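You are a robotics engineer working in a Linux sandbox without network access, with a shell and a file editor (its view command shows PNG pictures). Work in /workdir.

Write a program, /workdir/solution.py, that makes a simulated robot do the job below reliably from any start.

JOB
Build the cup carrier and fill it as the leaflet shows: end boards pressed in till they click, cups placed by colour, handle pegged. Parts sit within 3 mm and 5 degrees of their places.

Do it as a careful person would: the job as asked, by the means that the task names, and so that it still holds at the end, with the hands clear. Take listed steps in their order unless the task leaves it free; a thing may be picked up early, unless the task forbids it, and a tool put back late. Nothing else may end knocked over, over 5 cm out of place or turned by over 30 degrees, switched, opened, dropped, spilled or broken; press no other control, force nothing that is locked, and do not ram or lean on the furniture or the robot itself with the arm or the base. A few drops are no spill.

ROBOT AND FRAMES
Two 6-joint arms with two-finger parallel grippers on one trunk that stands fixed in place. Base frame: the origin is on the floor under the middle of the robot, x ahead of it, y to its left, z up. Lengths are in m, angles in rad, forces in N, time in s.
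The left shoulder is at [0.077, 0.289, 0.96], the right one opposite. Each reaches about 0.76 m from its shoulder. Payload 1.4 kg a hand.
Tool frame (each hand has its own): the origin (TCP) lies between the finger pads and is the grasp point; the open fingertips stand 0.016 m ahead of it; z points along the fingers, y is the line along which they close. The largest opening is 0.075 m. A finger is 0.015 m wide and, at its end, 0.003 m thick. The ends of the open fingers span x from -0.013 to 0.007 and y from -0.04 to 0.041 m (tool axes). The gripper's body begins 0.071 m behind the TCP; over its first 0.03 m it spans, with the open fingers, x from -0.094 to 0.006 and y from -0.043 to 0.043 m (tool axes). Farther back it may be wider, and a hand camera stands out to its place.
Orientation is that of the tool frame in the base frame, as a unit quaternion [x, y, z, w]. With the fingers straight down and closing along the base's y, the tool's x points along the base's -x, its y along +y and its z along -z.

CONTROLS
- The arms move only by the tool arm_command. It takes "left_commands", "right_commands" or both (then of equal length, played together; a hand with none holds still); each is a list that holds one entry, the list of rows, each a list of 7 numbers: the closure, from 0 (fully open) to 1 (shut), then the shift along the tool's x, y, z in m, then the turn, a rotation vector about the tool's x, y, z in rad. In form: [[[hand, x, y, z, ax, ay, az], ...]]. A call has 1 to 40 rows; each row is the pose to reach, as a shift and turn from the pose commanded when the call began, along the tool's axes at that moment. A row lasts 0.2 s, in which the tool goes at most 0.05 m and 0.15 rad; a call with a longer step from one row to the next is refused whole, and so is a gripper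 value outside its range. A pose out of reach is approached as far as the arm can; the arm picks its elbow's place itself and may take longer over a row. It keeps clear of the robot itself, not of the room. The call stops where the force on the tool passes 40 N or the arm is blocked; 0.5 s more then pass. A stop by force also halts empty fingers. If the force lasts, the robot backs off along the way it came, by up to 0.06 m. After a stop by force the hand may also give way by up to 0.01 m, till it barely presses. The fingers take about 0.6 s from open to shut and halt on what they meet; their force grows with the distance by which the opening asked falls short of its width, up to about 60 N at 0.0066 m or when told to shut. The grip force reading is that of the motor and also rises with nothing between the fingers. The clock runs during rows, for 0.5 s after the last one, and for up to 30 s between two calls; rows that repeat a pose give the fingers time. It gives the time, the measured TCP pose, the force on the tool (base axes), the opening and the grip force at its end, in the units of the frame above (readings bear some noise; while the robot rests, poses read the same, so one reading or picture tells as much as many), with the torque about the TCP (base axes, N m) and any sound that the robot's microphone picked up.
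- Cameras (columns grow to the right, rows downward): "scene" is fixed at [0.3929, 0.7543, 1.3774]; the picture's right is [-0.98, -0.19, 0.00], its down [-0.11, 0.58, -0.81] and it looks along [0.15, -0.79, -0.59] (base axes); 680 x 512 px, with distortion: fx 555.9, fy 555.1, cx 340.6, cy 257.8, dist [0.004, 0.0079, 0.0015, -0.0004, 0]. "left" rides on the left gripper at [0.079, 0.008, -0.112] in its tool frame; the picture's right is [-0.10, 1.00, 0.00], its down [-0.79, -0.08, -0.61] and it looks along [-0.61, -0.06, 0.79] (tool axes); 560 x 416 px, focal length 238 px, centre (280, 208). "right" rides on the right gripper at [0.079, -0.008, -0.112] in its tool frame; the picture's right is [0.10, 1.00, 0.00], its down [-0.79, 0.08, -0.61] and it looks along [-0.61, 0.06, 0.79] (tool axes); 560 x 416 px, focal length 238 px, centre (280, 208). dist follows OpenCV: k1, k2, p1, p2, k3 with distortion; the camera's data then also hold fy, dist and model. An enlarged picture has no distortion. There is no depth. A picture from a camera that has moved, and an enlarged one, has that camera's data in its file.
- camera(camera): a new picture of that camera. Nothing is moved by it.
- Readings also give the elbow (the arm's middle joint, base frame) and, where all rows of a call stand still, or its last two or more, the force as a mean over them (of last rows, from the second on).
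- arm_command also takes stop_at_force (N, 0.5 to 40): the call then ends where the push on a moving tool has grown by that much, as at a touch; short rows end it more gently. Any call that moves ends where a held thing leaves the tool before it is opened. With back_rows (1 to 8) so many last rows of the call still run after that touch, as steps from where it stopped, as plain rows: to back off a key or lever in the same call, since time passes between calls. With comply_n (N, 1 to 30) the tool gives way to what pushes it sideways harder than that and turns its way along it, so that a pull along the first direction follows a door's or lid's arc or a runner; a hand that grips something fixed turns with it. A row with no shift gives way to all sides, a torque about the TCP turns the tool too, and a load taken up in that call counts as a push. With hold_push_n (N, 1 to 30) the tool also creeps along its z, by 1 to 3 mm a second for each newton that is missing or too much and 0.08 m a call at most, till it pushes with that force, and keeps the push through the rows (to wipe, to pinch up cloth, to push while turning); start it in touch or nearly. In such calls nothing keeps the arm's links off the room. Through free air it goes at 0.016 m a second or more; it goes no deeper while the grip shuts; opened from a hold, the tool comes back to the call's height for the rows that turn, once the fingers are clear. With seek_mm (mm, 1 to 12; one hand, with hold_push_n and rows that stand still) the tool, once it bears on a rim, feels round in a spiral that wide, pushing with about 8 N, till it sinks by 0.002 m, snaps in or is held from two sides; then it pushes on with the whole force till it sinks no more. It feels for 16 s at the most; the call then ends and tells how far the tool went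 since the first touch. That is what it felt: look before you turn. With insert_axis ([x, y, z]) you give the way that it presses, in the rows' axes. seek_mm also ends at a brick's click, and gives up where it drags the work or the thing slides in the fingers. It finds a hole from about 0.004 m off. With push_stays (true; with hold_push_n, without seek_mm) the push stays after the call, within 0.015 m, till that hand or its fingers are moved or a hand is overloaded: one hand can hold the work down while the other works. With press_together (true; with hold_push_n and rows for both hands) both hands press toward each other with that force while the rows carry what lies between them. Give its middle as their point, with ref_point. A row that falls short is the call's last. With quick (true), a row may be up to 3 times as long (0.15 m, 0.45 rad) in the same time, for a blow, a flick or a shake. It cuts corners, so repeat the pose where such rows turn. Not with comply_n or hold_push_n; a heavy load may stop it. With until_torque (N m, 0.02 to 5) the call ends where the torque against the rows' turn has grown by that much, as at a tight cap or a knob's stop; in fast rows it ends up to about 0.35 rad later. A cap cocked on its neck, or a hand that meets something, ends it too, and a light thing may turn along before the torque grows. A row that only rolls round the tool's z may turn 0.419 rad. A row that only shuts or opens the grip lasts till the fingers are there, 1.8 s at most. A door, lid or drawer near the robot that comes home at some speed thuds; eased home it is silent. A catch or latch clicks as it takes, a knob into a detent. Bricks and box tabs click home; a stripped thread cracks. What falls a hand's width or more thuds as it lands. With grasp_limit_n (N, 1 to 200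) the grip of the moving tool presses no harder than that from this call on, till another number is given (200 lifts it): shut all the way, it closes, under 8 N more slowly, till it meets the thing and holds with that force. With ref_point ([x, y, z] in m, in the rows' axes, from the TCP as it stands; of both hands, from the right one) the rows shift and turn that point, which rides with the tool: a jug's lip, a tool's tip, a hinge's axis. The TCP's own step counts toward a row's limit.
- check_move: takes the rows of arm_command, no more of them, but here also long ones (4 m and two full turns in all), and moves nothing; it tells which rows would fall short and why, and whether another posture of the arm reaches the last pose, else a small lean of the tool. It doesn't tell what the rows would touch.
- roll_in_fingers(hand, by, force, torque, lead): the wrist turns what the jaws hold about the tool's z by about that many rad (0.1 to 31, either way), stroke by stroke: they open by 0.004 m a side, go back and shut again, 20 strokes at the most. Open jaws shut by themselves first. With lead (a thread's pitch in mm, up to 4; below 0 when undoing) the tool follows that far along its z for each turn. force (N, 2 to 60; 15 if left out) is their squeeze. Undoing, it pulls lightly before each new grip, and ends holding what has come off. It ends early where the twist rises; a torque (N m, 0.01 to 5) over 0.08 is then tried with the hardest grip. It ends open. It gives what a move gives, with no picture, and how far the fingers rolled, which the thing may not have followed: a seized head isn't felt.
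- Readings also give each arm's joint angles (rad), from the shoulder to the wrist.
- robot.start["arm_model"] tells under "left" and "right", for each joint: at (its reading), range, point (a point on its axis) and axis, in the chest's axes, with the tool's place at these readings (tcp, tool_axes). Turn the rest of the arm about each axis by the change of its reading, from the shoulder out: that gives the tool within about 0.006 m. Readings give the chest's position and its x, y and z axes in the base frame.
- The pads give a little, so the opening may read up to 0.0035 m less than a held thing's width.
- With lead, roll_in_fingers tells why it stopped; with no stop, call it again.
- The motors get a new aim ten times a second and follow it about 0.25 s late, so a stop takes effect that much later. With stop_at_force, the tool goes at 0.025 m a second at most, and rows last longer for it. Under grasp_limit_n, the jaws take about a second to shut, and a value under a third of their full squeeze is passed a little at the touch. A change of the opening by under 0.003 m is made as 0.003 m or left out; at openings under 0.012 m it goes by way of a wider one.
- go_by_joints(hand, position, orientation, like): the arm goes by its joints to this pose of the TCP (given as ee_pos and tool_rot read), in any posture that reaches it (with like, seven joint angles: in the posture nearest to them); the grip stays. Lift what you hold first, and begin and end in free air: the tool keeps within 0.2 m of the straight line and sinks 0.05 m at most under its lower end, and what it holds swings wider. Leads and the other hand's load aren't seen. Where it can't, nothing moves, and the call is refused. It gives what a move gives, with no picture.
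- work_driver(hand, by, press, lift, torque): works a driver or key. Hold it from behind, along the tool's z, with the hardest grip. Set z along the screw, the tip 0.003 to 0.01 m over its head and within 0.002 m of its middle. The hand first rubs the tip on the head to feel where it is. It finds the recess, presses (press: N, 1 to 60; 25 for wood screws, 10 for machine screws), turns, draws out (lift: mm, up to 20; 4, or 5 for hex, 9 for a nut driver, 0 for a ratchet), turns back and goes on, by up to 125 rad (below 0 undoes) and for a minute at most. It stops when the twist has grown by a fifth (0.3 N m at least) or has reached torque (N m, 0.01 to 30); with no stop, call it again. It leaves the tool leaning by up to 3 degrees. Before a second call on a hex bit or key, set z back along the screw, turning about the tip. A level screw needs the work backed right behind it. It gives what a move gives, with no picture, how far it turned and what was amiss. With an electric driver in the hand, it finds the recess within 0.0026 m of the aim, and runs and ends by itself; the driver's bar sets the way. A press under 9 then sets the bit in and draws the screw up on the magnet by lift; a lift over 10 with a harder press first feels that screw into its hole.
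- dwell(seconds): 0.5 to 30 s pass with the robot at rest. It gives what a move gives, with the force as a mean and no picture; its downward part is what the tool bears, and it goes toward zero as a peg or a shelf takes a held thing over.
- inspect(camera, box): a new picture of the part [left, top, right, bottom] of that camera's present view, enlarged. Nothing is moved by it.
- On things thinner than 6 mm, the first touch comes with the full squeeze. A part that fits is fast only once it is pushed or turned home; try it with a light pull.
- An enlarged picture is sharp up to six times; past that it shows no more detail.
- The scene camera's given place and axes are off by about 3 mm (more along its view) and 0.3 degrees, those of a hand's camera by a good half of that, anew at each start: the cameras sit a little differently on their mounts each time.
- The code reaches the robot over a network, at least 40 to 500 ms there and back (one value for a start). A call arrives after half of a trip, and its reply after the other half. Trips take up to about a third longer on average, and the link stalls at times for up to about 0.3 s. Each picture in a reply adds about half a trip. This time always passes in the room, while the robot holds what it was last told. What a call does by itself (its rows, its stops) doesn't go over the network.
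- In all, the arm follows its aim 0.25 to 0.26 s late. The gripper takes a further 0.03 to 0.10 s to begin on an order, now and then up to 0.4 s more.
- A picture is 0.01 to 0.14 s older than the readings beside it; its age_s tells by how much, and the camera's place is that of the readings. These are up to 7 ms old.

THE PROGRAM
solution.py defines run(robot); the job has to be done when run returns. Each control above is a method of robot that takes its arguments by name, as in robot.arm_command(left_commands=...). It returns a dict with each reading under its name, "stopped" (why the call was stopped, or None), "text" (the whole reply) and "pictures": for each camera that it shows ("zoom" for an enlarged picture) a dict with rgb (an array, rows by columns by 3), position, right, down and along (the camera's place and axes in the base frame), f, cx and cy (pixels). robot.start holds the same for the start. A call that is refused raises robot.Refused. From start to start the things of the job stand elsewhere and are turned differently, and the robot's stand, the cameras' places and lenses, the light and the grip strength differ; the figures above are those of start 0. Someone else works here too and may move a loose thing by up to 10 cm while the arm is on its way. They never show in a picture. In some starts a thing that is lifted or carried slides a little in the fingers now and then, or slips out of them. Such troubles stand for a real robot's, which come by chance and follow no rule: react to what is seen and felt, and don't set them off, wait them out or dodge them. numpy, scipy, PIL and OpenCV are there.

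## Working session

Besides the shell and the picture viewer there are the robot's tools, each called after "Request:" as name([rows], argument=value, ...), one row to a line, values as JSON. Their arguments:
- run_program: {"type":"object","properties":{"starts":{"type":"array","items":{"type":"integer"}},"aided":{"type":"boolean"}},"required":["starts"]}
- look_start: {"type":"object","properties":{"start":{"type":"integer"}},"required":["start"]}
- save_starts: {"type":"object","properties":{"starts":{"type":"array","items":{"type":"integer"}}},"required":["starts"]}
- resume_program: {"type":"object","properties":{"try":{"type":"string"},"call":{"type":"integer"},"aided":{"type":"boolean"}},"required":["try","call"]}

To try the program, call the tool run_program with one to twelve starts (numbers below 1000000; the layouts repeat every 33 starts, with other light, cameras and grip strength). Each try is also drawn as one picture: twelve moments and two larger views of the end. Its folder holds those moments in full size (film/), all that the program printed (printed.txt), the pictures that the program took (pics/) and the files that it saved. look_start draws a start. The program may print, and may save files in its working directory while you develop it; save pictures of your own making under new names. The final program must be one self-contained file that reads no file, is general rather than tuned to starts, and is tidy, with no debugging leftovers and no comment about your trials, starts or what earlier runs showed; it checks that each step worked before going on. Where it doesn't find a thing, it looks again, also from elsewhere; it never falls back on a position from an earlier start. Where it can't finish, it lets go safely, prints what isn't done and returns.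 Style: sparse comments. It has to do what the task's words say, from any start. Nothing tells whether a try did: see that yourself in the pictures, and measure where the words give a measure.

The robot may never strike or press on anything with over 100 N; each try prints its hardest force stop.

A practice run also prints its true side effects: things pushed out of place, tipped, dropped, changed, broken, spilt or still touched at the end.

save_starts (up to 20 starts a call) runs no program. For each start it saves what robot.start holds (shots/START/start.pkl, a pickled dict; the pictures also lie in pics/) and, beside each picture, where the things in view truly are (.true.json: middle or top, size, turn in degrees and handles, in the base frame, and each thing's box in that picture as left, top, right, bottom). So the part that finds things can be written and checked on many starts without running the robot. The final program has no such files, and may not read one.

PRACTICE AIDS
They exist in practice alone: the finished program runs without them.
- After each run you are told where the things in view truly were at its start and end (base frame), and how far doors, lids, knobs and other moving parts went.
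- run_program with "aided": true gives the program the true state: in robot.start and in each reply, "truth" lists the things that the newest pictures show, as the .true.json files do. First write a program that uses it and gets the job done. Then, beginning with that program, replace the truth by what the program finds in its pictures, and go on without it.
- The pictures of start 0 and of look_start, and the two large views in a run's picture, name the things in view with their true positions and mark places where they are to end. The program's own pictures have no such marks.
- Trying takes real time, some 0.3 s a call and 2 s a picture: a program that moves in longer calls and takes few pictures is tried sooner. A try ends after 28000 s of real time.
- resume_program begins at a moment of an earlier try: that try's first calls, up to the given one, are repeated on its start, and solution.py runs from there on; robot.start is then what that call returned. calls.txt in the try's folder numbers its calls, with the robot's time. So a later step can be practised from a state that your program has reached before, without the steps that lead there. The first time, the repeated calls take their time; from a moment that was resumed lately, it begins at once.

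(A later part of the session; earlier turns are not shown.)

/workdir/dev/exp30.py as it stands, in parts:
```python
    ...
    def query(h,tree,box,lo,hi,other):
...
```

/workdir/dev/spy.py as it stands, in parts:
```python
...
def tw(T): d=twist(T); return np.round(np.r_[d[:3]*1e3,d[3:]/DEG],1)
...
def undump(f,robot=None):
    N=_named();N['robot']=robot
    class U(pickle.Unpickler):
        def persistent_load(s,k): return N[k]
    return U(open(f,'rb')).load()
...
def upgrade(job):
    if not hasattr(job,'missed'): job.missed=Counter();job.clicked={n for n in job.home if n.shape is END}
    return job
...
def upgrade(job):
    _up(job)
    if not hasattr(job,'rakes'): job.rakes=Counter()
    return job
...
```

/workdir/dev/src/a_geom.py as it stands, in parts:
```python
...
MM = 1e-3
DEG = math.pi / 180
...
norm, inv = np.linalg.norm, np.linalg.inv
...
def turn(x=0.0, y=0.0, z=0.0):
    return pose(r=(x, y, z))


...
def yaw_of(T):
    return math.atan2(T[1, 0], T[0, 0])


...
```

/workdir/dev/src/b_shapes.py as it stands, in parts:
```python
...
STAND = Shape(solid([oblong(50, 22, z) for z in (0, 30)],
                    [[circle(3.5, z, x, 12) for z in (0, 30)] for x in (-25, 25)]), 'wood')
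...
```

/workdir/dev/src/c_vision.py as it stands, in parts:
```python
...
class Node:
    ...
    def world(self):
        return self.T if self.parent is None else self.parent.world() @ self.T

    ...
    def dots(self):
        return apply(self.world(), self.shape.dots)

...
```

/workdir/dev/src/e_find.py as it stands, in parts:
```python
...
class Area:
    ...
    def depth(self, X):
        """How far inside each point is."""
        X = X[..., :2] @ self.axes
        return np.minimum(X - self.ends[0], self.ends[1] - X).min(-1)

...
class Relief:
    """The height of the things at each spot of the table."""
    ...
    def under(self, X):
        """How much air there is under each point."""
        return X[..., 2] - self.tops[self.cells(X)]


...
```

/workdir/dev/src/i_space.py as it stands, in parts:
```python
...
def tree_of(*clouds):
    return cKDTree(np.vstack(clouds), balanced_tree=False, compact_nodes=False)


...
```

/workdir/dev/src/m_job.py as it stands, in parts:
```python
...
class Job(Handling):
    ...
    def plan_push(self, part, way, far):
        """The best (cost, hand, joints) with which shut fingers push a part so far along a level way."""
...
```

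View /workdir/runs/035_start96/film.png

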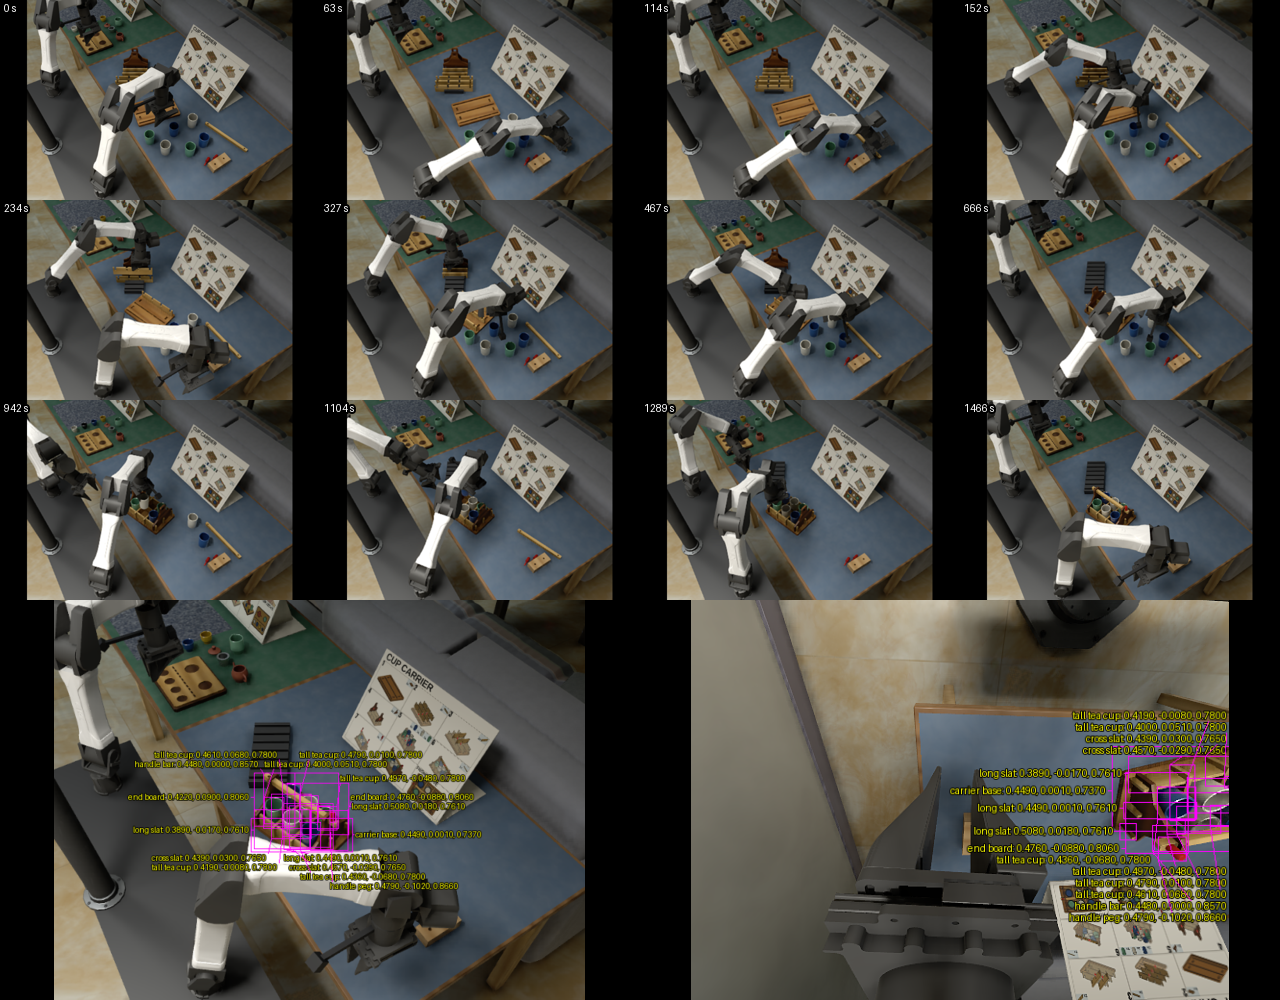

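```bash
cd /workdir/dev; cat src/b_shapes.py src/h_stock.py
```

```text
# ---------------------------------------------------------------- shapes of the parts (drawn in mm)

def trapezoids(loops, normal):
    u = unit(np.cross(normal, np.eye(3)[np.argmin(np.abs(normal))]))
    v = np.cross(normal, u)
    a = np.vstack(loops)
    b = np.vstack([np.roll(loop, -1, 0) for loop in loops])
    ua, ub = a @ u, b @ u
    cuts = np.unique(np.round(ua, 4))
    out = []
    for lo, hi in zip(cuts, cuts[1:]):
        k = (ua - (lo + hi) / 2) * (ub - (lo + hi) / 2) < 0
        p, q = (a[k] + (b[k] - a[k]) * ((c - ua[k]) / (ub[k] - ua[k]))[:, None] for c in (lo, hi))
        order = np.argsort((p + q) @ v)
        out += [[p[i], q[i], q[j], p[j]] for i, j in zip(order[::2], order[1::2])]
    return out


def band(lower, upper):
    n = len(lower)
    return [[np.array([lower[i], lower[(i + 1) % n], upper[(i + 1) % n], upper[i]])] for i in range(n)]


def tube(rings):
    return [face for lower, upper in zip(rings, rings[1:]) for face in band(lower, upper)]


def solid(rings, holes=(), pockets=()):
    """Faces of a body lofted through rings; holes run right through it, pockets open at its last ring."""
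    faces = tube(rings)
    for h in (*holes, *pockets):
        faces += tube([ring[::-1] for ring in h])
    faces.append([rings[0][::-1]] + [h[0] for h in holes])
    faces.append([rings[-1]] + [h[-1][::-1] for h in (*holes, *pockets)])
    return faces + [[h[0]] for h in pockets]


class Shape:
    """A mesh: quads that hide things, and edges with the normals of their two faces."""

    def __init__(self, faces, hue=None, grain=4):
        self.hue = hue
        quads, normals, sides = [], [], {}
        for loops in faces:
            loops = [p[norm(p - np.roll(p, 1, 0), axis=1) > 1e-6] for p in loops]
            area = np.cross(loops[0], np.roll(loops[0], -1, 0)).sum(0) if len(loops[0]) > 2 else np.zeros(3)
            if norm(area) < 1e-6:
                continue
            n = unit(area)
            simple = len(loops) == 1 and len(loops[0]) <= 4
            parts = [loops[0][[0, 1, 2, -1]]] if simple else trapezoids(loops, n)
            quads += parts
            normals += [n] * len(parts)
            for p in loops:
                keys = [tuple(x) for x in np.round(p, 4)]
                for a, b in zip(keys, keys[1:] + keys[:1]):
                    sides[a, b] = n
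        edges = [(a, b, n, sides[b, a]) for (a, b), n in sides.items()
                 if a < b and (b, a) in sides and n @ sides[b, a] < 0.9995]
        self.a, self.b, self.n1, self.n2 = np.array(edges).transpose(1, 0, 2) * [[[MM]], [[MM]], [[1]], [[1]]]
        self.sharp = (self.n1 * self.n2).sum(1) < 0.87
        self.quads, self.normals = np.array(quads) * MM, np.array(normals)
        self.lo, self.hi = self.quads.min((0, 1)), self.quads.max((0, 1))
        self.centre, self.radius = (self.lo + self.hi) / 2, norm(self.hi - self.lo) / 2
        self.corners = np.array(list(itertools.product(*zip(self.lo, self.hi))))
        dots = np.vstack([scatter(quad, n, grain * MM) for quad, n in zip(self.quads, self.normals)])
        keep = np.unique(np.round(dots[:, :3] / (0.6 * grain * MM)), axis=0, return_index=True)[1]
        self.dots, self.facing = dots[keep, :3], dots[keep, 3:]


def scatter(quad, normal, gap):
    a, b, c, d = quad
    u = np.linspace(0, 1, int(max(norm(b - a), norm(c - d)) / gap) + 2)[:, None, None]
    v = np.linspace(0, 1, int(max(norm(d - a), norm(c - b)) / gap) + 2)[:, None]
    X = ((a + u * (b - a)) * (1 - v) + (d + u * (c - d)) * v).reshape(-1, 3)
    return np.c_[X, np.tile(normal, (len(X), 1))]


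def oblong(hx, hy, z, x=0, y=0, cut=0):
    pts = [(hx, cut - hy), (hx, hy - cut), (hx - cut, hy), (cut - hx, hy),
           (-hx, hy - cut), (-hx, cut - hy), (cut - hx, -hy), (hx - cut, -hy)]
    return np.array([(x + a, y + b, z) for a, b in (pts if cut else pts[1::2])], float)


def circle(r, z, x=0, n=32):
    a = np.arange(n) * 2 * math.pi / n
    return np.c_[x + r * np.cos(a), r * np.sin(a), np.full(n, float(z))]


def block(x0, x1, y0, y1, z0, z1):
    return solid([oblong((x1 - x0) / 2, (y1 - y0) / 2, z, (x0 + x1) / 2, (y0 + y1) / 2) for z in (z0, z1)])


def plate(half, thick, holes=()):
    """An upright board along x from the right half of its outline: rows of (x, z, bevel, up)."""
    half = np.array([(*p, 0, 0)[:4] for p in half], float)
    x, z, bevel, up = np.vstack([half, half[::-1] * [-1, 1, 1, 1]]).T
    face = z - bevel * up
    rings = [np.c_[x, y + 0 * x, h] for y, h in
             ((thick / 2, face), (thick / 2 - bevel, z), (bevel - thick / 2, z), (-thick / 2, face))]
    return solid(rings, holes)


def notch(x, width, mouth, root, cut, bevel=0):
    up = 1 if mouth > root else -1
    h = up * width / 2
    pts = [(x + h + up * cut, mouth, bevel, up), (x + h, mouth - up * cut), (x + h, root),
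           (x - h, root), (x - h, mouth - up * cut), (x - h - up * cut, mouth, bevel, up)]
    return [p for p in pts if p[0] > 0]


def window(hx, hz, z, y):
    return oblong(hx, hz, 0, 0, z)[:, [0, 2, 1]] + [0, y, 0]


def pocket(hx, hy, x, y, cut):
    return [oblong(hx, hy, 6, x, y), oblong(hx, hy, 14 - cut, x, y), oblong(hx + cut, hy + cut, 14, x, y)]


PITCH = 62
HOLE_Z = 122
PEG_X = 107
END_EDGE = [(74, 50), (40, 66), (18.5, 100), (18.5, 131), (11.5, 138)]
CUP_WALL = [(18.6, 0), (21.7, 8), (23.5, 36), (24.4, 72), (21.3, 72), (0.1, 8)]

BASE = Shape(solid([oblong(116, 77, z, cut=5) for z in (0, 14)], pockets=(
    [pocket(107.5, 3.4, 0, y, 1) for y in (-PITCH, 0, PITCH)]
    + [pocket(4.3, 10.3, x, y, 1) for x in (-93, 93) for y in (-31, 31)])), 'wood')
LONG = Shape(plate([(106, 0, 1, -1), (107, 1), (107, 50, 1, 1)] + notch(93, 9, 50, 29, 2, 1)
                   + notch(31, 9, 50, 29, 2, 1), 6), 'wood')
CROSS = Shape(plate(notch(0, 7.2, 0, 21, 2) + notch(PITCH, 7.2, 0, 21, 2) + [(74, 0), (74, 42)], 8), 'wood')
END = Shape(plate(notch(0, 7.2, 8, 29, 2) + [(21, 8), (21, 1.5), (22.5, 0), (39.5, 0), (41, 1.5), (41, 8)]
                  + notch(PITCH, 7.2, 8, 29, 2) + [(74, 8)] + END_EDGE, 8,
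                  [[window(7.5 + c, 8.6 + c, HOLE_Z, y) for c, y in ((1.2, 4), (0, 2.8), (0, -2.8), (1.2, -4))]]),
            'wood')
BAR = Shape(solid([oblong(122, 7, z, cut=2.5) for z in (-8, 8)],
                  [[circle(r, z, x, 16) for r, z in ((3.3, -8), (3.3, 7.5), (3.8, 8))] for x in (-PEG_X, PEG_X)]), 'wood')
PEG = Shape(solid([circle(r, z, n=24) for r, z in
                   ((1.8, -24), (3, -21.5), (3, 0), (6.8, 0), (6.8, 22.5), (4.9, 25))]), 'red')
CUPS = {hue: Shape(solid([circle(r, z) for r, z in CUP_WALL]), hue) for hue in ('blue', 'white', 'green')}
RACK = Shape(block(-56, 56, -125, 125, 0, 20), 'dark')
LEAFLET = Shape(solid([oblong(2, 210, 0, 2), oblong(2, 210, 265, 142)]), 'white', 8)
STAND = Shape(solid([oblong(50, 22, z) for z in (0, 30)],
                    [[circle(3.5, z, x, 12) for z in (0, 30)] for x in (-25, 25)]), 'wood')

# The finger, in tool axes: (height over the TCP, its back edge in x, its thickness).
FINGER_CUTS = [(-16, -5, 3), (0, -19, 6), (10, -29, 8), (30, -60, 16), (45, -96, 23), (62, -96, 25)]
FINGERS = [Shape(solid([oblong((6.5 - x) / 2, t / 2, -h, (6.5 + x) / 2, side * t / 2)
                        for h, x, t in FINGER_CUTS[::-1]])) for side in (-1, 1)]
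PALM = Shape(block(-96, 7, -44, 44, -90, -62) + solid([circle(32, z, -44, 8) for z in (-200, -90)]), grain=9)
BOOM = Shape(block(-15, 70, -14, 14, -128, -115) + block(66, 102, -26, 26, -140, -106), grain=9)
LIMBS = [Shape(block(-45, 45, -45, 45, -40, 300), grain=25), Shape(block(-40, 285, -40, 40, -20, 95), grain=25),
         Shape(block(-35, 42, -40, 40, -105, 38) + block(42, 100, -30, 30, -102, -25), grain=20)]
TRUNK = Shape(block(-100, 155, -390, 390, 795, 855) + block(-60, 20, -40, 40, 855, 1400)
              + block(0, 115, 245, 355, 855, 990) + block(0, 115, -355, -245, 855, 990), grain=15)
# ---------------------------------------------------------------- what is on the table

SEEN = 0.45
IN_RACK = np.array([2 * MM, 0.5 * MM, 0, 1.5 * DEG, 0, 0.4 * DEG])

# The ways in which a thing may rest: its pose over its foot, the level that shows best (mm), its period in yaw.
RESTS = {BASE: [(shift(), 14, 180)], STAND: [(shift(), 29, 180)],
         BAR: [(shift(z=8 * MM), 12, 180), (shift(z=7 * MM) @ turn(x=math.pi / 2), 11, 180)],
         PEG: [(shift(z=6.8 * MM) @ turn(y=math.pi / 2), 7, 360), (shift(z=30 * MM), 48, 0)],
         CROSS: [(shift(), 30, 180)], **{shape: [(shift(), 66, 0)] for shape in CUPS.values()}}


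def loose(name, shape, T=None):
    return Node(name, shape, RESTS.get(shape, [[None]])[0][0], Node('foot', T=T, play=LOOSE))


def set_free(node):
    node.parent, node.T = Node('foot', T=node.world(), play=LOOSE), np.eye(4)


def seated(T, parent, play):
    node = Node('seat', T=T, parent=parent, play=play)
    node.seat = T
    return node


def hunt(views, node, known, area):
    """Looks for a loose thing; tells the evidence for the place that it gives it."""
    found = []
    for node.T, level, period in RESTS[node.shape]:
        worth = search(views, node.parent, [node], known, area, level * MM, period * DEG, spread(8, 0, 0, 8))
        found.append((worth - 0.06 * (node.shape is BAR) * len(found), node.T, node.parent.T))
    worth, node.T, node.parent.T = max(found, key=first)
    return worth


def find_leaflet(views, leaflet, known, area):
    best = 0, None
    spots = area.lattice()
    white = overhead(views, ['white'], spots, TABLE + 5 * MM, known)
    cloth = np.maximum(overhead(views, ['cloth'], spots, TABLE, known), 0)
    for yaw in np.arange(-40, 41, 1.5):
        strip = np.zeros((231, 231), np.float32)
        strip[116:126, 10:221] = 1 / 2110
        strip = cv2.warpAffine(strip, cv2.getRotationMatrix2D((115, 115), yaw, 1), strip.shape)
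        score = cv2.filter2D(white, -1, strip) + cv2.filter2D(cloth, -1, strip[::-1, ::-1].copy())
        k = np.unravel_index(score.argmax(), score.shape)
        best = max(best, (score[k], flat(*spots[k], yaw * DEG)), key=first)
    if best[0] > 0:
        leaflet.parent.T = best[1]
        Fit(views, [leaflet], known, {leaflet.parent: spread(10, 0, 0, 3)})
    return best[0]


class Stock:
    """The things of the job, as the survey's pictures show them."""

    def __init__(self, views, base):
        self.table, self.base = find_table(views), base
        self.rack = loose('rack', RACK)
        names = ['long slat'] * 3 + ['cross slat'] * 2 + ['end board'] * 2
        self.plates = [Node(name, shape, parent=seated(shift(0, (k - 3) * 36 * MM, 6 * MM), self.rack.parent, IN_RACK))
                       for k, (name, shape) in enumerate(zip(names, [LONG] * 3 + [CROSS] * 2 + [END] * 2))]
        self.cups = [loose(hue + ' cup', CUPS[hue]) for hue in ('green', 'blue', 'white') for _ in range(2)]
        self.bar, self.stand = loose('handle bar', BAR), loose('peg block', STAND)
        self.leaflet, self.pegs = loose('leaflet', LEAFLET), [loose('peg', PEG) for _ in range(2)]
        self.things, self.all = [base], [base]
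        self.enter(search(views, self.rack.parent, self.plates, self.things, self.table, 0.04, 2 * math.pi),
                   self.rack, *self.plates)
        self.enter(find_leaflet(views, self.leaflet, self.things, self.table), self.leaflet)
        for node in [*self.cups, self.bar, self.stand, *self.pegs]:
            self.enter(hunt(views, node, self.things, self.table), node)

    def enter(self, worth, *nodes):
        spy(nodes[0].name, round(worth, 2), nodes[0].middle())  #DBG
        self.all += nodes
        self.things += nodes if worth > SEEN else ()
```

```bash
cd /workdir/dev; grep -n "class Relief" -A32 src/e_find.py; cat > t106.py <<'E'
from off2 import *
J,_=undump(f'../runs/035_start96/ck0806.pkl');upgrade(J)
part=J.pegs[0]
others, X, foot = [n for n in J.things if n is not part], part.dots(), part.parent
relief=Relief(others)
st=[n for n in J.things if n.shape is STAND][0]
print('gap to block', tree_of(st.dots()).query(X)[0].min(), tw(inv(st.world())@part.world()), 'depth', J.table.depth(part.middle()[:2]))
for angle, far in itertools.product(range(0, 360, 45), (0.035, 0.07)):
    way = turn(z=yaw_of(part.world()) + angle * DEG)[:3, 0]
    moved = X + np.linspace(0, far, 8)[:, None, None] * way
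    sunk, middle = (relief.under(moved) < -3 * MM).mean(1), (part.middle() + far * way)[:2]
    print(angle,far,way.round(2),sunk.round(2),round(float(J.table.depth(middle)),3),J.plan_push(part,way,far)[0])
E
OMP_NUM_THREADS=1 python t106.py; grep -n "def yaw_of" -A4 src/a_geom.py
```

```text
129:class Relief:
130-    """The height of the things at each spot of the table."""
131-
132-    def __init__(self, things):
133-        X, self.tops = np.vstack([n.dots() for n in things]), np.full((300, 400), TABLE)
134-        np.maximum.at(self.tops, self.cells(X), X[:, 2])
135-
136-    def cells(self, X):
137-        cells = ((X[..., :2] - ANYWHERE.ends[0]) / 0.004).astype(int).clip(0, np.subtract(self.tops.shape, 1))
138-        return cells[..., 0], cells[..., 1]
139-
140-    def under(self, X):
141-        """How much air there is under each point."""
142-        return X[..., 2] - self.tops[self.cells(X)]
143-
144-
145-class Traces:
146-    """The patches of a hue and the edges in a view that the known things don't account for."""
147-
148-    def __init__(self, view, hue, known, table):
149-        self.view, self.from_world = view, inv(view.eye.world())
150-        P = apply(self.from_world, np.vstack([n.dots() for n in known]))
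151-        P = P[view.inside(view.pixels(P)) & (P[:, 2] > 0.02)]
152-        depth, fresh = np.ones((2, *view.rgb.shape[:2]), np.float32)
153-        np.minimum.at(depth, tuple(np.round(view.pixels(P)).astype(int).T[::-1]), P[:, 2])
154-        depth = cv2.erode(depth, np.ones((5, 5))) * (1 - view.cover([]))
155-        for line in (Outline(view, n, known, 2) for n in known):
156-            fresh[tuple(np.round(line.locate()).astype(int).T[::-1])] = 0
157-        down, right = np.gradient(view.tone(0.7), axis=(0, 1))
158-        edges = ((right + 1j * down) ** 2).mean(2)
159-        strength, own = abs(edges) ** 0.5, hue_score(view.tone(0.7), hue)
160-        plain = table.depth(view.on_level(np.indices(view.size).T, TABLE)) > 0.006
161-        plain = plain * (1 - view.cover([n for n in known if n.shape is LEAFLET]))
gap to block 0.003311933089811947 [  1.5  33.1   6.8 -10.5  89.6  10.5] depth 0.13171759838430053
0 0.035 [-0.97 -0.23 -0.  ] [0.   0.   0.01 0.07 0.12 0.21 0.28 0.32] 0.123 5.1334287921817605
0 0.07 [-0.97 -0.23 -0.  ] [0.   0.01 0.12 0.28 0.35 0.41 0.31 0.18] 0.114 inf
45 0.035 [-0.52 -0.85 -0.  ] [0.   0.1  0.43 0.66 0.86 1.   1.   1.  ] 0.101 inf
45 0.07 [-0.52 -0.85 -0.  ] [0.   0.43 0.86 1.   1.   1.   0.95 0.38] 0.071 inf
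90 0.035 [ 0.23 -0.97  0.  ] [0.   0.13 0.49 0.74 0.97 1.   1.   1.  ] 0.098 inf
90 0.07 [ 0.23 -0.97  0.  ] [0.   0.49 0.97 1.   1.   1.   0.46 0.01] 0.064 inf
135 0.035 [ 0.85 -0.52  0.  ] [0.   0.02 0.18 0.38 0.54 0.66 0.81 0.82] 0.114 inf
135 0.07 [ 0.85 -0.52  0.  ] [0.   0.18 0.54 0.81 0.77 0.54 0.32 0.15] 0.096 inf
180 0.035 [0.97 0.23 0.  ] [0. 0. 0. 0. 0. 0. 0. 0.] 0.141 inf
180 0.07 [0.97 0.23 0.  ] [0. 0. 0. 0. 0. 0. 0. 0.] 0.15 inf
225 0.035 [0.52 0.85 0.  ] [0. 0. 0. 0. 0. 0. 0. 0.] 0.162 inf
225 0.07 [0.52 0.85 0.  ] [0. 0. 0. 0. 0. 0. 0. 0.] 0.192 inf
270 0.035 [-0.23  0.97  0.  ] [0. 0. 0. 0. 0. 0. 0. 0.] 0.166 inf
270 0.07 [-0.23  0.97  0.  ] [0. 0. 0. 0. 0. 0. 0. 0.] 0.199 inf
315 0.035 [-0.85  0.52  0.  ] [0. 0. 0. 0. 0. 0. 0. 0.] 0.149 inf
315 0.07 [-0.85  0.52  0.  ] [0. 0. 0. 0. 0. 0. 0. 0.] 0.167 inf
96:def yaw_of(T):
97-    return math.atan2(T[1, 0], T[0, 0])
98-
99-
100-def levelled(T):
```

```bash
cd /workdir/dev; cat src/l_handling.py
```

```text
# ---------------------------------------------------------------- taking, fitting and putting down

IN_HAND = np.array([3 * MM, 1 * MM, 3 * MM, 0.7 * DEG, 3 * DEG, 0.7 * DEG])
CUP_IN_HAND = np.array([2 * MM, 1 * MM, 2 * MM, 0.4 * DEG, 0.4 * DEG, 0.4 * DEG])
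LOCKED = spread(0.3, 0.2, 0.2, 0.1)
LEANS = [turn(x=a * DEG) for a in (-5, 5)]


def relabel(part, T):
    """Gives a part another of the poses that it can't be told apart in."""
    spin, node = inv(part.world()) @ T, part if part.parent.seat is None else part.parent
    node.T = node.T @ spin
    if node.seat is not None:
        node.seat = node.seat @ spin


class Handling(Cell):
    def approach(self, part, hand, grasp, pick):
        """Brings the open hand over a part and looks at it, and at what is round it, from there."""
        relabel(part, pick.part)
        self.make_room(hand, pick.joints[[0, -1]])
        hand.open(grasp.wide)
        tips = apply(pick.part @ grasp.T, hull_at(grasp.wide))[:, 2].min()
        extra = max(corners(part)[:, 2].max() + 0.022 - tips - HOVER, 0)
        self.travel(hand, raised(hand, pick.joints[-1], extra))
        self.look([(hand, np.vstack([corners(part) + 0.06 * d for d in (EX, EY, -EX, -EY)]))], part)
        hand.slide(pose((0.75 * HOVER + extra) * way_up(hand.tool.T)) @ part.world() @ grasp.T)
        self.look([(hand, corners(part))], part)
        if hand.joints_for(part.world() @ grasp.T)[1] < -0.08:
            raise Upset(f'the {part.name} is farther off than it seemed')

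    def grip(self, part, hand, grasp, T, back):
        """Eases the open hand onto a part that is at T, and shuts it."""
        opening = (1 - hand.closure) * OPEN
        for distance, leeway in [(0.02, 1.5)] * 2 + [(0, 0)] + [(0, 1.3)] * 2 * (not grasp.fitting):
            target = pose(distance * back) @ T @ grasp.T
            miss = target[:3, 3] - hand.tool.T[:3, 3]
            if norm(np.cross(miss, back) if distance else miss) > leeway * MM:
                hand.slide(target, 0.25)
        spy('at', tw(inv(T @ grasp.T) @ hand.tool.T))  #DBG
        hand.shut(KINDS[part.shape].squeeze)
        spy('shut', hand.width, tw(inv(T @ grasp.T) @ hand.tool.T))  #DBG
        if abs(hand.width - grasp.width + MM) > 3.5 * MM:
            self.let_go(hand, opening, back)
            self.missed[part] += 1
            raise Upset(f'the {part.name} was missed', None if part.chain()[-1].name != 'foot' else part, 2)

    def let_go(self, hand, width, back=None):
        hand.load = None
        hand.relax()
        hand.open(width)
        hand.slide(pose(HOVER * (way_up(hand.tool.T) if back is None else back)) @ hand.tool.T, 0.25)

    def hold(self, part, hand, grasp):
        off = twist(inv(hand.tool.T) @ part.world() @ grasp.T) * IN_PLANE
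        part.parent = seated(untwist(off), hand.tool, CUP_IN_HAND if KINDS[part.shape] is CUP else IN_HAND)
        part.T, part.share, hand.load, hand.grasp = inv(grasp.T), 1.0, part, grasp
        self.fallen.discard(part)

    def check_hold(self, hand):
        """Where a look has shown that the part slid in the fingers, the plan has to be made anew."""
        part, slid = hand.load, untwist(twist(hand.load.parent.T) * IN_PLANE)
        if has_slid(slid, 8):
            self.hold(part, hand, Grasp(inv(slid @ part.T), hand.grasp.width / MM, 2, hand.grasp.fitting,
                                        spare=KINDS[part.shape].spare))
            raise Slid(f'the {part.name} slid in the fingers')

    def take(self, part, hand, grasp, pick):
        self.approach(part, hand, grasp, pick)
        self.grip(part, hand, grasp, part.world(), way_up(hand.tool.T))
        self.hold(part, hand, grasp)
        hand.slide(shift(z=HOVER) @ hand.tool.T, free=False)

    def lower(self, hand, option):
        """Brings what the hand holds down onto the bare table."""
        part = hand.load
        self.make_room(hand, option.joints[[0, -1]])
        self.travel(hand, option.joints[-1])
        self.look([(hand, np.vstack([corners(part), corners(part, option.part)]))], part)
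        self.check_hold(hand)
        for height in (0.015, 0.002):
            hand.slide(shift(z=height) @ option.part @ inv(part.world()) @ hand.tool.T, 0.2, free=height > 0.01)
        hand.press(-3.5 * EZ)

    def set_down(self, hand, option):
        part = hand.load
        self.lower(hand, option)
        heading = math.atan2(*part.world()[1::-1, 2]) if part.shape is PEG else yaw_of(option.part)
        part.parent = Node('foot', T=flat(*part.world()[:2, 3], heading), play=LOOSE)
        part.T = RESTS[part.shape][0][0]
        self.let_go(hand, hand.grasp.wide)
        self.look([(hand, corners(part))], part)

    def hand_over(self, giver, joints, grasp, spin, start):
        """Holds a part out in the air, where the other hand, coming from the joint angles `start`, takes it."""
        part, taker = giver.load, self.other(giver)
        self.park(taker)
        self.travel(giver, joints)
        taker.open(grasp.wide)
        if not self.try_travel(taker, start):
            raise Upset(f'the {taker.name} hand has no clear way')
        for distance in (0.035, None):
            self.look([(hand, corners(part)) for hand in self.hands], part)
            if distance:
                taker.slide(part.world() @ spin @ grasp.T @ shift(z=-distance), 0.25)
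        self.grip(part, taker, grasp, part.world() @ spin, -taker.tool.T[:3, 2])
        part.T = part.T @ spin
        self.hold(part, taker, grasp)
        self.let_go(giver, giver.grasp.wide, -giver.tool.T[:3, 2])
        self.park(giver)

    def drag(self, handle, hand, grasp, pick, stations):
        """Slides the carrier over the table through the stations, by one of its own parts."""
        foot = handle.chain()[-1]
        start = foot.T
        self.make_room(hand, hand.joints_for(stations @ inv(start) @ pick.part @ grasp.T)[0])
        self.approach(handle, hand, grasp, pick)
        self.grip(handle, hand, grasp, handle.world() @ upright(handle.parent), EZ)
        hold = inv(foot.T) @ hand.tool.T
        tools = stations @ inv(start) @ foot.T @ hold
        try:
            hand.drive(hand.joints_for(tools)[0], 0.25, -3 * EZ, free=False)
            lag = levelled(tools[-1] @ inv(hold)) @ inv(levelled(hand.tool.T @ inv(hold)))
            spy('dragged', tw(inv(tools[-1]) @ hand.tool.T), hand.force)  #DBG
            hand.slide(between(tools[-1], lag @ tools[-1], 0.8), 0.2, -3 * EZ, free=False)
            spy('dragged', tw(inv(tools[-1]) @ hand.tool.T), hand.force)  #DBG
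            hand.relax()
        finally:
            foot.T = levelled(hand.tool.T @ inv(hold))
            self.let_go(hand, grasp.narrow)
        self.look([(hand, corners(self.family(handle)[0]))], handle, LEANS[:2 * (handle.shape is LONG)])

    def sweep(self, part, hand, joints, T):
        """Draws the shut fingers through the joints, so that they bring a part to about T."""
        self.make_room(hand, joints)
        hand.open(0)
        self.travel(hand, joints[0])
        tools, was = np.array([hand.pose_at(q) for q in joints[1:]]), part.world()
        self.look([(hand, corners(part))], part)
        tools = pose(apply(part.world() @ inv(was), tools[0, :3, 3]) - tools[0, :3, 3]) @ tools
        for height in (0.022, 0):
            hand.slide(shift(z=height) @ tools[0], 0.25)
        hand.drive(np.clip(hand.joints_for(tools[1:])[0], Q_LOW, Q_HIGH), 0.25, free=False)
        part.parent.T, self.missed[part] = T @ inv(part.T), 0
        hand.open(OPEN)
        self.find_again(part)


def misfit(part, goal=None):
    """How far each corner of a part, or each end of a round one's axis, is from its place, in that place's axes."""
    X = part.shape.corners * ([0, 0, 1] if len(KINDS[part.shape].turns) > 2 else 1)
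    goal = part.parent.parent.world() @ part.parent.seat if goal is None else goal
    return apply(inv(goal) @ part.world(), X) - X


def upright(seat):
    """What would turn a seated part back to how it should stand, leaving it where it is."""
    return pose(r=(inv(seat.T) @ seat.seat)[:3, :3])


class Fitting:
    """Puts a part into its seat, or sets it right there, while the other hand looks on."""
    plunge, inside = 5 * MM, 4 * MM

    def __init__(self, cell, part, hand, grasp, seat):
        self.cell, self.part, self.hand, self.grasp, self.seat = cell, part, hand, grasp, seat
        self.kind, self.watched, self.lead = KINDS[part.shape], False, np.zeros(3)

    def goal(self, depth=0.0):
        return self.seat.parent.world() @ self.seat.seat @ pose(-self.kind.way * depth)

    def inward(self):
        return self.goal()[:3, :3] @ self.kind.way

    def aim(self, depth, lead=0):
        hold = inv(self.part.world()) @ self.hand.tool.T if self.hand.load else self.grasp.T
        return self.goal(depth) @ pose(self.bias(depth) + lead) @ hold

    def bias(self, depth):
        """By how much the part is to be beside its line at this depth."""
        return np.zeros(3)

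    def depth(self):
        return -(misfit(self.part, self.goal()) @ self.kind.way).mean()

    def stray(self, end=1):
        """By how much the corners of the leading end (1) or of the other one (-1) are off their lines."""
        shape, way = self.part.shape, self.kind.way
        off = misfit(self.part, self.goal())[end * (shape.corners - shape.centre) @ way > 0]
        return (off - self.bias(self.depth())) * (1 - abs(way))

    def aside(self):
        return norm(self.stray(), axis=1).max()

    def learn(self, miss):
        """A soft arm strays the same way each time, so the next move leads it the other way."""
        self.lead = np.clip(self.lead - miss, -5 * MM, 5 * MM)

    def sits(self):
        return self.clicked() and norm(misfit(self.part), axis=1).max() < self.kind.leeway

    def clicked(self):
        return True

    def watch(self, depth):
        dots, hand = self.part.shape.dots, self.hand
        leading = dots[np.argsort(-dots @ self.kind.way)[:len(dots) // 4:len(dots) // 200 + 1]]
        joints = hand.joints_for(np.array([self.aim(depth + 0.01), self.aim(depth / 2), self.aim(0)]))[0]
        self.watched = self.cell.watch(self.cell.other(hand), apply(self.goal(depth), leading), [*joints, hand.q])

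    def look(self, guesses=()):
        focus = np.vstack([corners(self.part), corners(self.part, self.goal())])
        hands = [self.hand, self.cell.other(self.hand)][:1 + self.watched]
        self.cell.look([(hand, focus) for hand in hands], self.part, guesses)
        self.note('seen', tw(self.part.parent.T if self.hand.load else np.eye(4)))  #DBG

    def note(self, word, *more):  #DBG
        spy('    ', word, tw(inv(self.goal()) @ self.part.world()), self.hand.force, *more)  #DBG

    def close_in(self, depth, aside, along, goes):
        """Small moves scatter, so they are repeated till the readings are near enough (mm)."""
        for _ in range(goes):
            if self.aside() < aside * MM and abs(self.depth() - depth) < along * MM:
                break
            self.hand.slide(self.aim(depth), 0.15)
            self.note('again')  #DBG

    def line_up(self, depth):
        if self.aside() > 0.035:
            raise Upset(f'the {self.part.name} has strayed from its seat')
        self.hand.slide(self.aim(depth), 0.2)
        self.look()
        self.close_in(depth, 1.4, 3, 2)

    def enter(self, mouth, goes):
        """One go at an opening: line up, move in softly, and jiggle where the part stands on the rim."""
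        self.line_up(mouth + 5 * MM)
        self.hand.slide(self.aim(mouth - self.plunge, self.lead), 0.15, free=False)
        self.note('in')  #DBG
        if self.depth() > mouth - self.inside:
            self.hand.shake(2.5 * self.inward(), min(1 + 0.1 * goes, 1.4))
            self.note('shaken')  #DBG
        if self.depth() > mouth - 2.5 * MM:
            self.learn(0.6 * self.stray().mean(0))

    def next_mouth(self, inside=None):
        """The opening that the part has yet to enter, or 0."""
        return max([0, *self.kind.mouths[self.kind.mouths < self.depth() + (inside or self.inside)]])

    def bring_home(self, goes):
        hand, push = self.hand, self.kind.push
        hand.slide(self.aim(0), 0.15, free=False)
        self.note('down')  #DBG
        if self.depth() > 3 * MM:
            hand.shake(3 * self.inward())
        hand.press(min(push * (1 + 0.6 * goes), push + 3 * goes + 9 * (push < 30)) * self.inward())
        self.note('pressed')  #DBG
        hand.press(np.zeros(3))
        self.look()
        return abs(self.depth()) < 2 * MM and self.clicked()

    def insert(self):
        """Works the part through its openings; tells whether it is past the last of them."""
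        goes, last = 0, None
        for _ in range(24):
            mouth = self.next_mouth()
            goes, last = goes + 1 if mouth == last else 0, mouth
            if goes > (7 if mouth else 3):
                break
            if not goes:
                self.lead = np.zeros(3)
            try:
                if mouth:
                    self.enter(mouth, goes)
                elif self.bring_home(goes):
                    break
            except Stopped:
                pass
        return not mouth

    def release(self):
        off = twist(inv(self.goal()) @ self.part.world())
        play = 1.5 * self.kind.play + np.r_[abs(self.kind.way), 0, 0, 0]
        self.seat.T = self.seat.seat @ untwist(np.clip(off, -play, play))
        self.part.parent, self.part.T = self.seat, np.eye(4)
        self.cell.let_go(self.hand, self.grasp.narrow, -self.inward())
        self.look(LEANS[:2 * (self.part.shape is LONG)])
        spy('SITS', self.part.name, norm(misfit(self.part), axis=1).max())  #DBG

    def grip_again(self):
        T = self.part.world() @ upright(self.seat)
        self.cell.grip(self.part, self.hand, self.grasp, T, -self.inward())
        self.cell.hold(self.part, self.hand, self.grasp)
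        self.look()

    def work(self):
        hand, sag = self.hand, self.hand.sag
        self.watch(self.kind.mouths[0] if hand.load else 0)
        self.look()
        if hand.load:
            self.cell.check_hold(hand)
        for goes in range(4):
            if not hand.load:
                if self.sits():
                    break
                self.grip_again()
            if not self.insert():
                raise Upset(f'the {self.part.name} does not go in')
            hand.sag = (sag + hand.sag) / 2
            self.release()
        return goes > 0

    def run(self):
        """Tells whether the part was touched. After a trouble it stays if it is well in, and is else drawn out."""
        hand, hover = self.hand, self.kind.mouths[0] + 0.02
        joints = hand.joints_for(self.aim(hover))[0]
        self.cell.travel(hand, raised(hand, joints, 0.025) if hand.load and self.kind.way[2] else joints)
        hand.heard = ''
        try:
            return self.work()
        except Upset as upset:
            if hand.load and upset.lost is not hand.load:
                if self.depth() < self.kind.mouths[-1] - 6 * MM and self.aside() < 5 * MM:
                    self.release()
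                elif self.depth() < hover - 8 * MM:
                    hand.slide(pose((self.depth() - hover) * self.inward()) @ hand.tool.T, 0.2, free=False)
            raise


class CrossFitting(Fitting):
    def slats(self):
        return [n for n in self.cell.family(self.seat) if n.shape is LONG]

    def bias(self, depth):
        """The long slats may lean, so their tops are met half way."""
        offsets = [wrap(apply(inv(self.goal()) @ n.world(), [0, 0, 0.029])[0], PITCH * MM) for n in self.slats()]
        return EX * (min(offsets) + max(offsets)) / 2 * (depth > 0.012)

    def release(self):
        for slat in self.slats():
            slat.parent.play = np.minimum(slat.parent.play, self.kind.play)
        super().release()


class EndFitting(Fitting):
    def clicked(self):
        if 'snap' in self.hand.heard:
            self.cell.clicked.add(self.part)
            for slat in (n for n in self.cell.family(self.seat) if n.shape in (LONG, CROSS)):
                slat.parent.play = LOCKED
        return self.part in self.cell.clicked


class CupFitting(Fitting):
    plunge = 10 * MM

    def bias(self, depth):
        """It comes down clear of the end board."""
        return self.seat.seat[0, :3] * -0.11 * self.seat.seat[0, 3] * (depth > 0.055)

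    def bring_home(self, goes):
        if self.depth() > 6 * MM:
            self.line_up(4 * MM)
        self.close_in(0.3 * MM, 0.8, 1.2, 8)
        self.look()
        return self.aside() < (1.1 + 0.2 * goes) * MM and self.depth() < 2 * MM


class BarFitting(Fitting):
    plunge, inside = 14 * MM, 9 * MM

    def enter(self, mouth, goes):
        if not goes:
            self.watch(mouth)
        super().enter(mouth, goes)
        self.look()

    def bring_home(self, goes):
        self.hand.slide(self.aim(0), 0.15)
        if self.depth() > 3 * MM:
            self.hand.shake(3 * self.inward())
        self.close_in(0, 3, 0.7, 6)
        self.look()
        return abs(self.depth()) < MM


def slanting(grasp):
    return grasp.T[2, 2] > -0.85


class PegFitting(Fitting):
    """A peg is a push fit and would turn in slanting fingers, so these only start it, if others can take over."""

    def __init__(self, cell, part, hand, grasp, seat):
        super().__init__(cell, part, hand, grasp, seat)
        grasps = [g for _, g in reach(cell.spaces(part), PEG, [self.goal()], True)]
        self.enough = 0.0185 if slanting(grasp) and not all(map(slanting, grasps)) else 0.7 * MM

    def bias(self, depth):
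        """On its way in it takes the bar to the middle."""
        return self.seat.seat[0, :3] * -misfit(self.seat.parent)[:, 0].mean() * (depth < 0.012)

    def sits(self):
        return self.depth() < self.enough + 0.8 * MM and norm(self.bias(self.enough)) < KINDS[BAR].leeway

    def enter(self, mouth, goes):
        super().enter(mouth, goes)
        self.look()

    def next_mouth(self):
        """It sticks as soon as its tip is in."""
        return super().next_mouth(0.5 * MM if self.aside() < 1.8 * MM else None)

    def bring_home(self, goes):
        """It goes in bit by bit, under a push that grows only while it stands still."""
        hand, push = self.hand, 4
        hand.shut(200)
        for k in range(40):
            before = self.depth()
            if before < self.enough - goes * 0.3 * MM or push > (30 if before < 0.019 else 18):
                break
            hand.slide(self.aim(max(before - 3 * MM, 0), self.lead), 0.15, push * self.inward(), free=False)
            self.note('step', push, self.lead * 1e3)  #DBG
            self.learn(0.4 * self.stray(-1).mean(0))
            push += 2 * (before - self.depth() < 1.2 * MM)
            if k % 4 == 3:
                self.look()
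        if self.enough < MM:
            hand.press(min(push + 4 + 3 * goes, 33) * self.inward())
        hand.press(np.zeros(3))
        self.look()
        if self.depth() < 1.5 * MM:
            self.centre_bar()
        return self.depth() < self.enough + 0.6 * MM

    def centre_bar(self):
        bar, hand = self.seat.parent, self.hand
        along = bar.world()[:3, 0]
        for least in (1.4 * MM, 0.9 * MM, 0.9 * MM):
            off = (self.part.world() - self.goal())[:3, 3] @ along + misfit(bar)[:, 0].mean()
            if abs(off) < least:
                break
            hand.slide(pose(-off * along) @ hand.tool.T, 0.15)
            self.note('centred', off)  #DBG


def fit_in(cell, part, hand, grasp, seat):
    fittings = {CROSS: CrossFitting, END: EndFitting, BAR: BarFitting, PEG: PegFitting,
                **dict.fromkeys(CUPS.values(), CupFitting)}
    return fittings.get(part.shape, Fitting)(cell, part, hand, grasp, seat).run()
```

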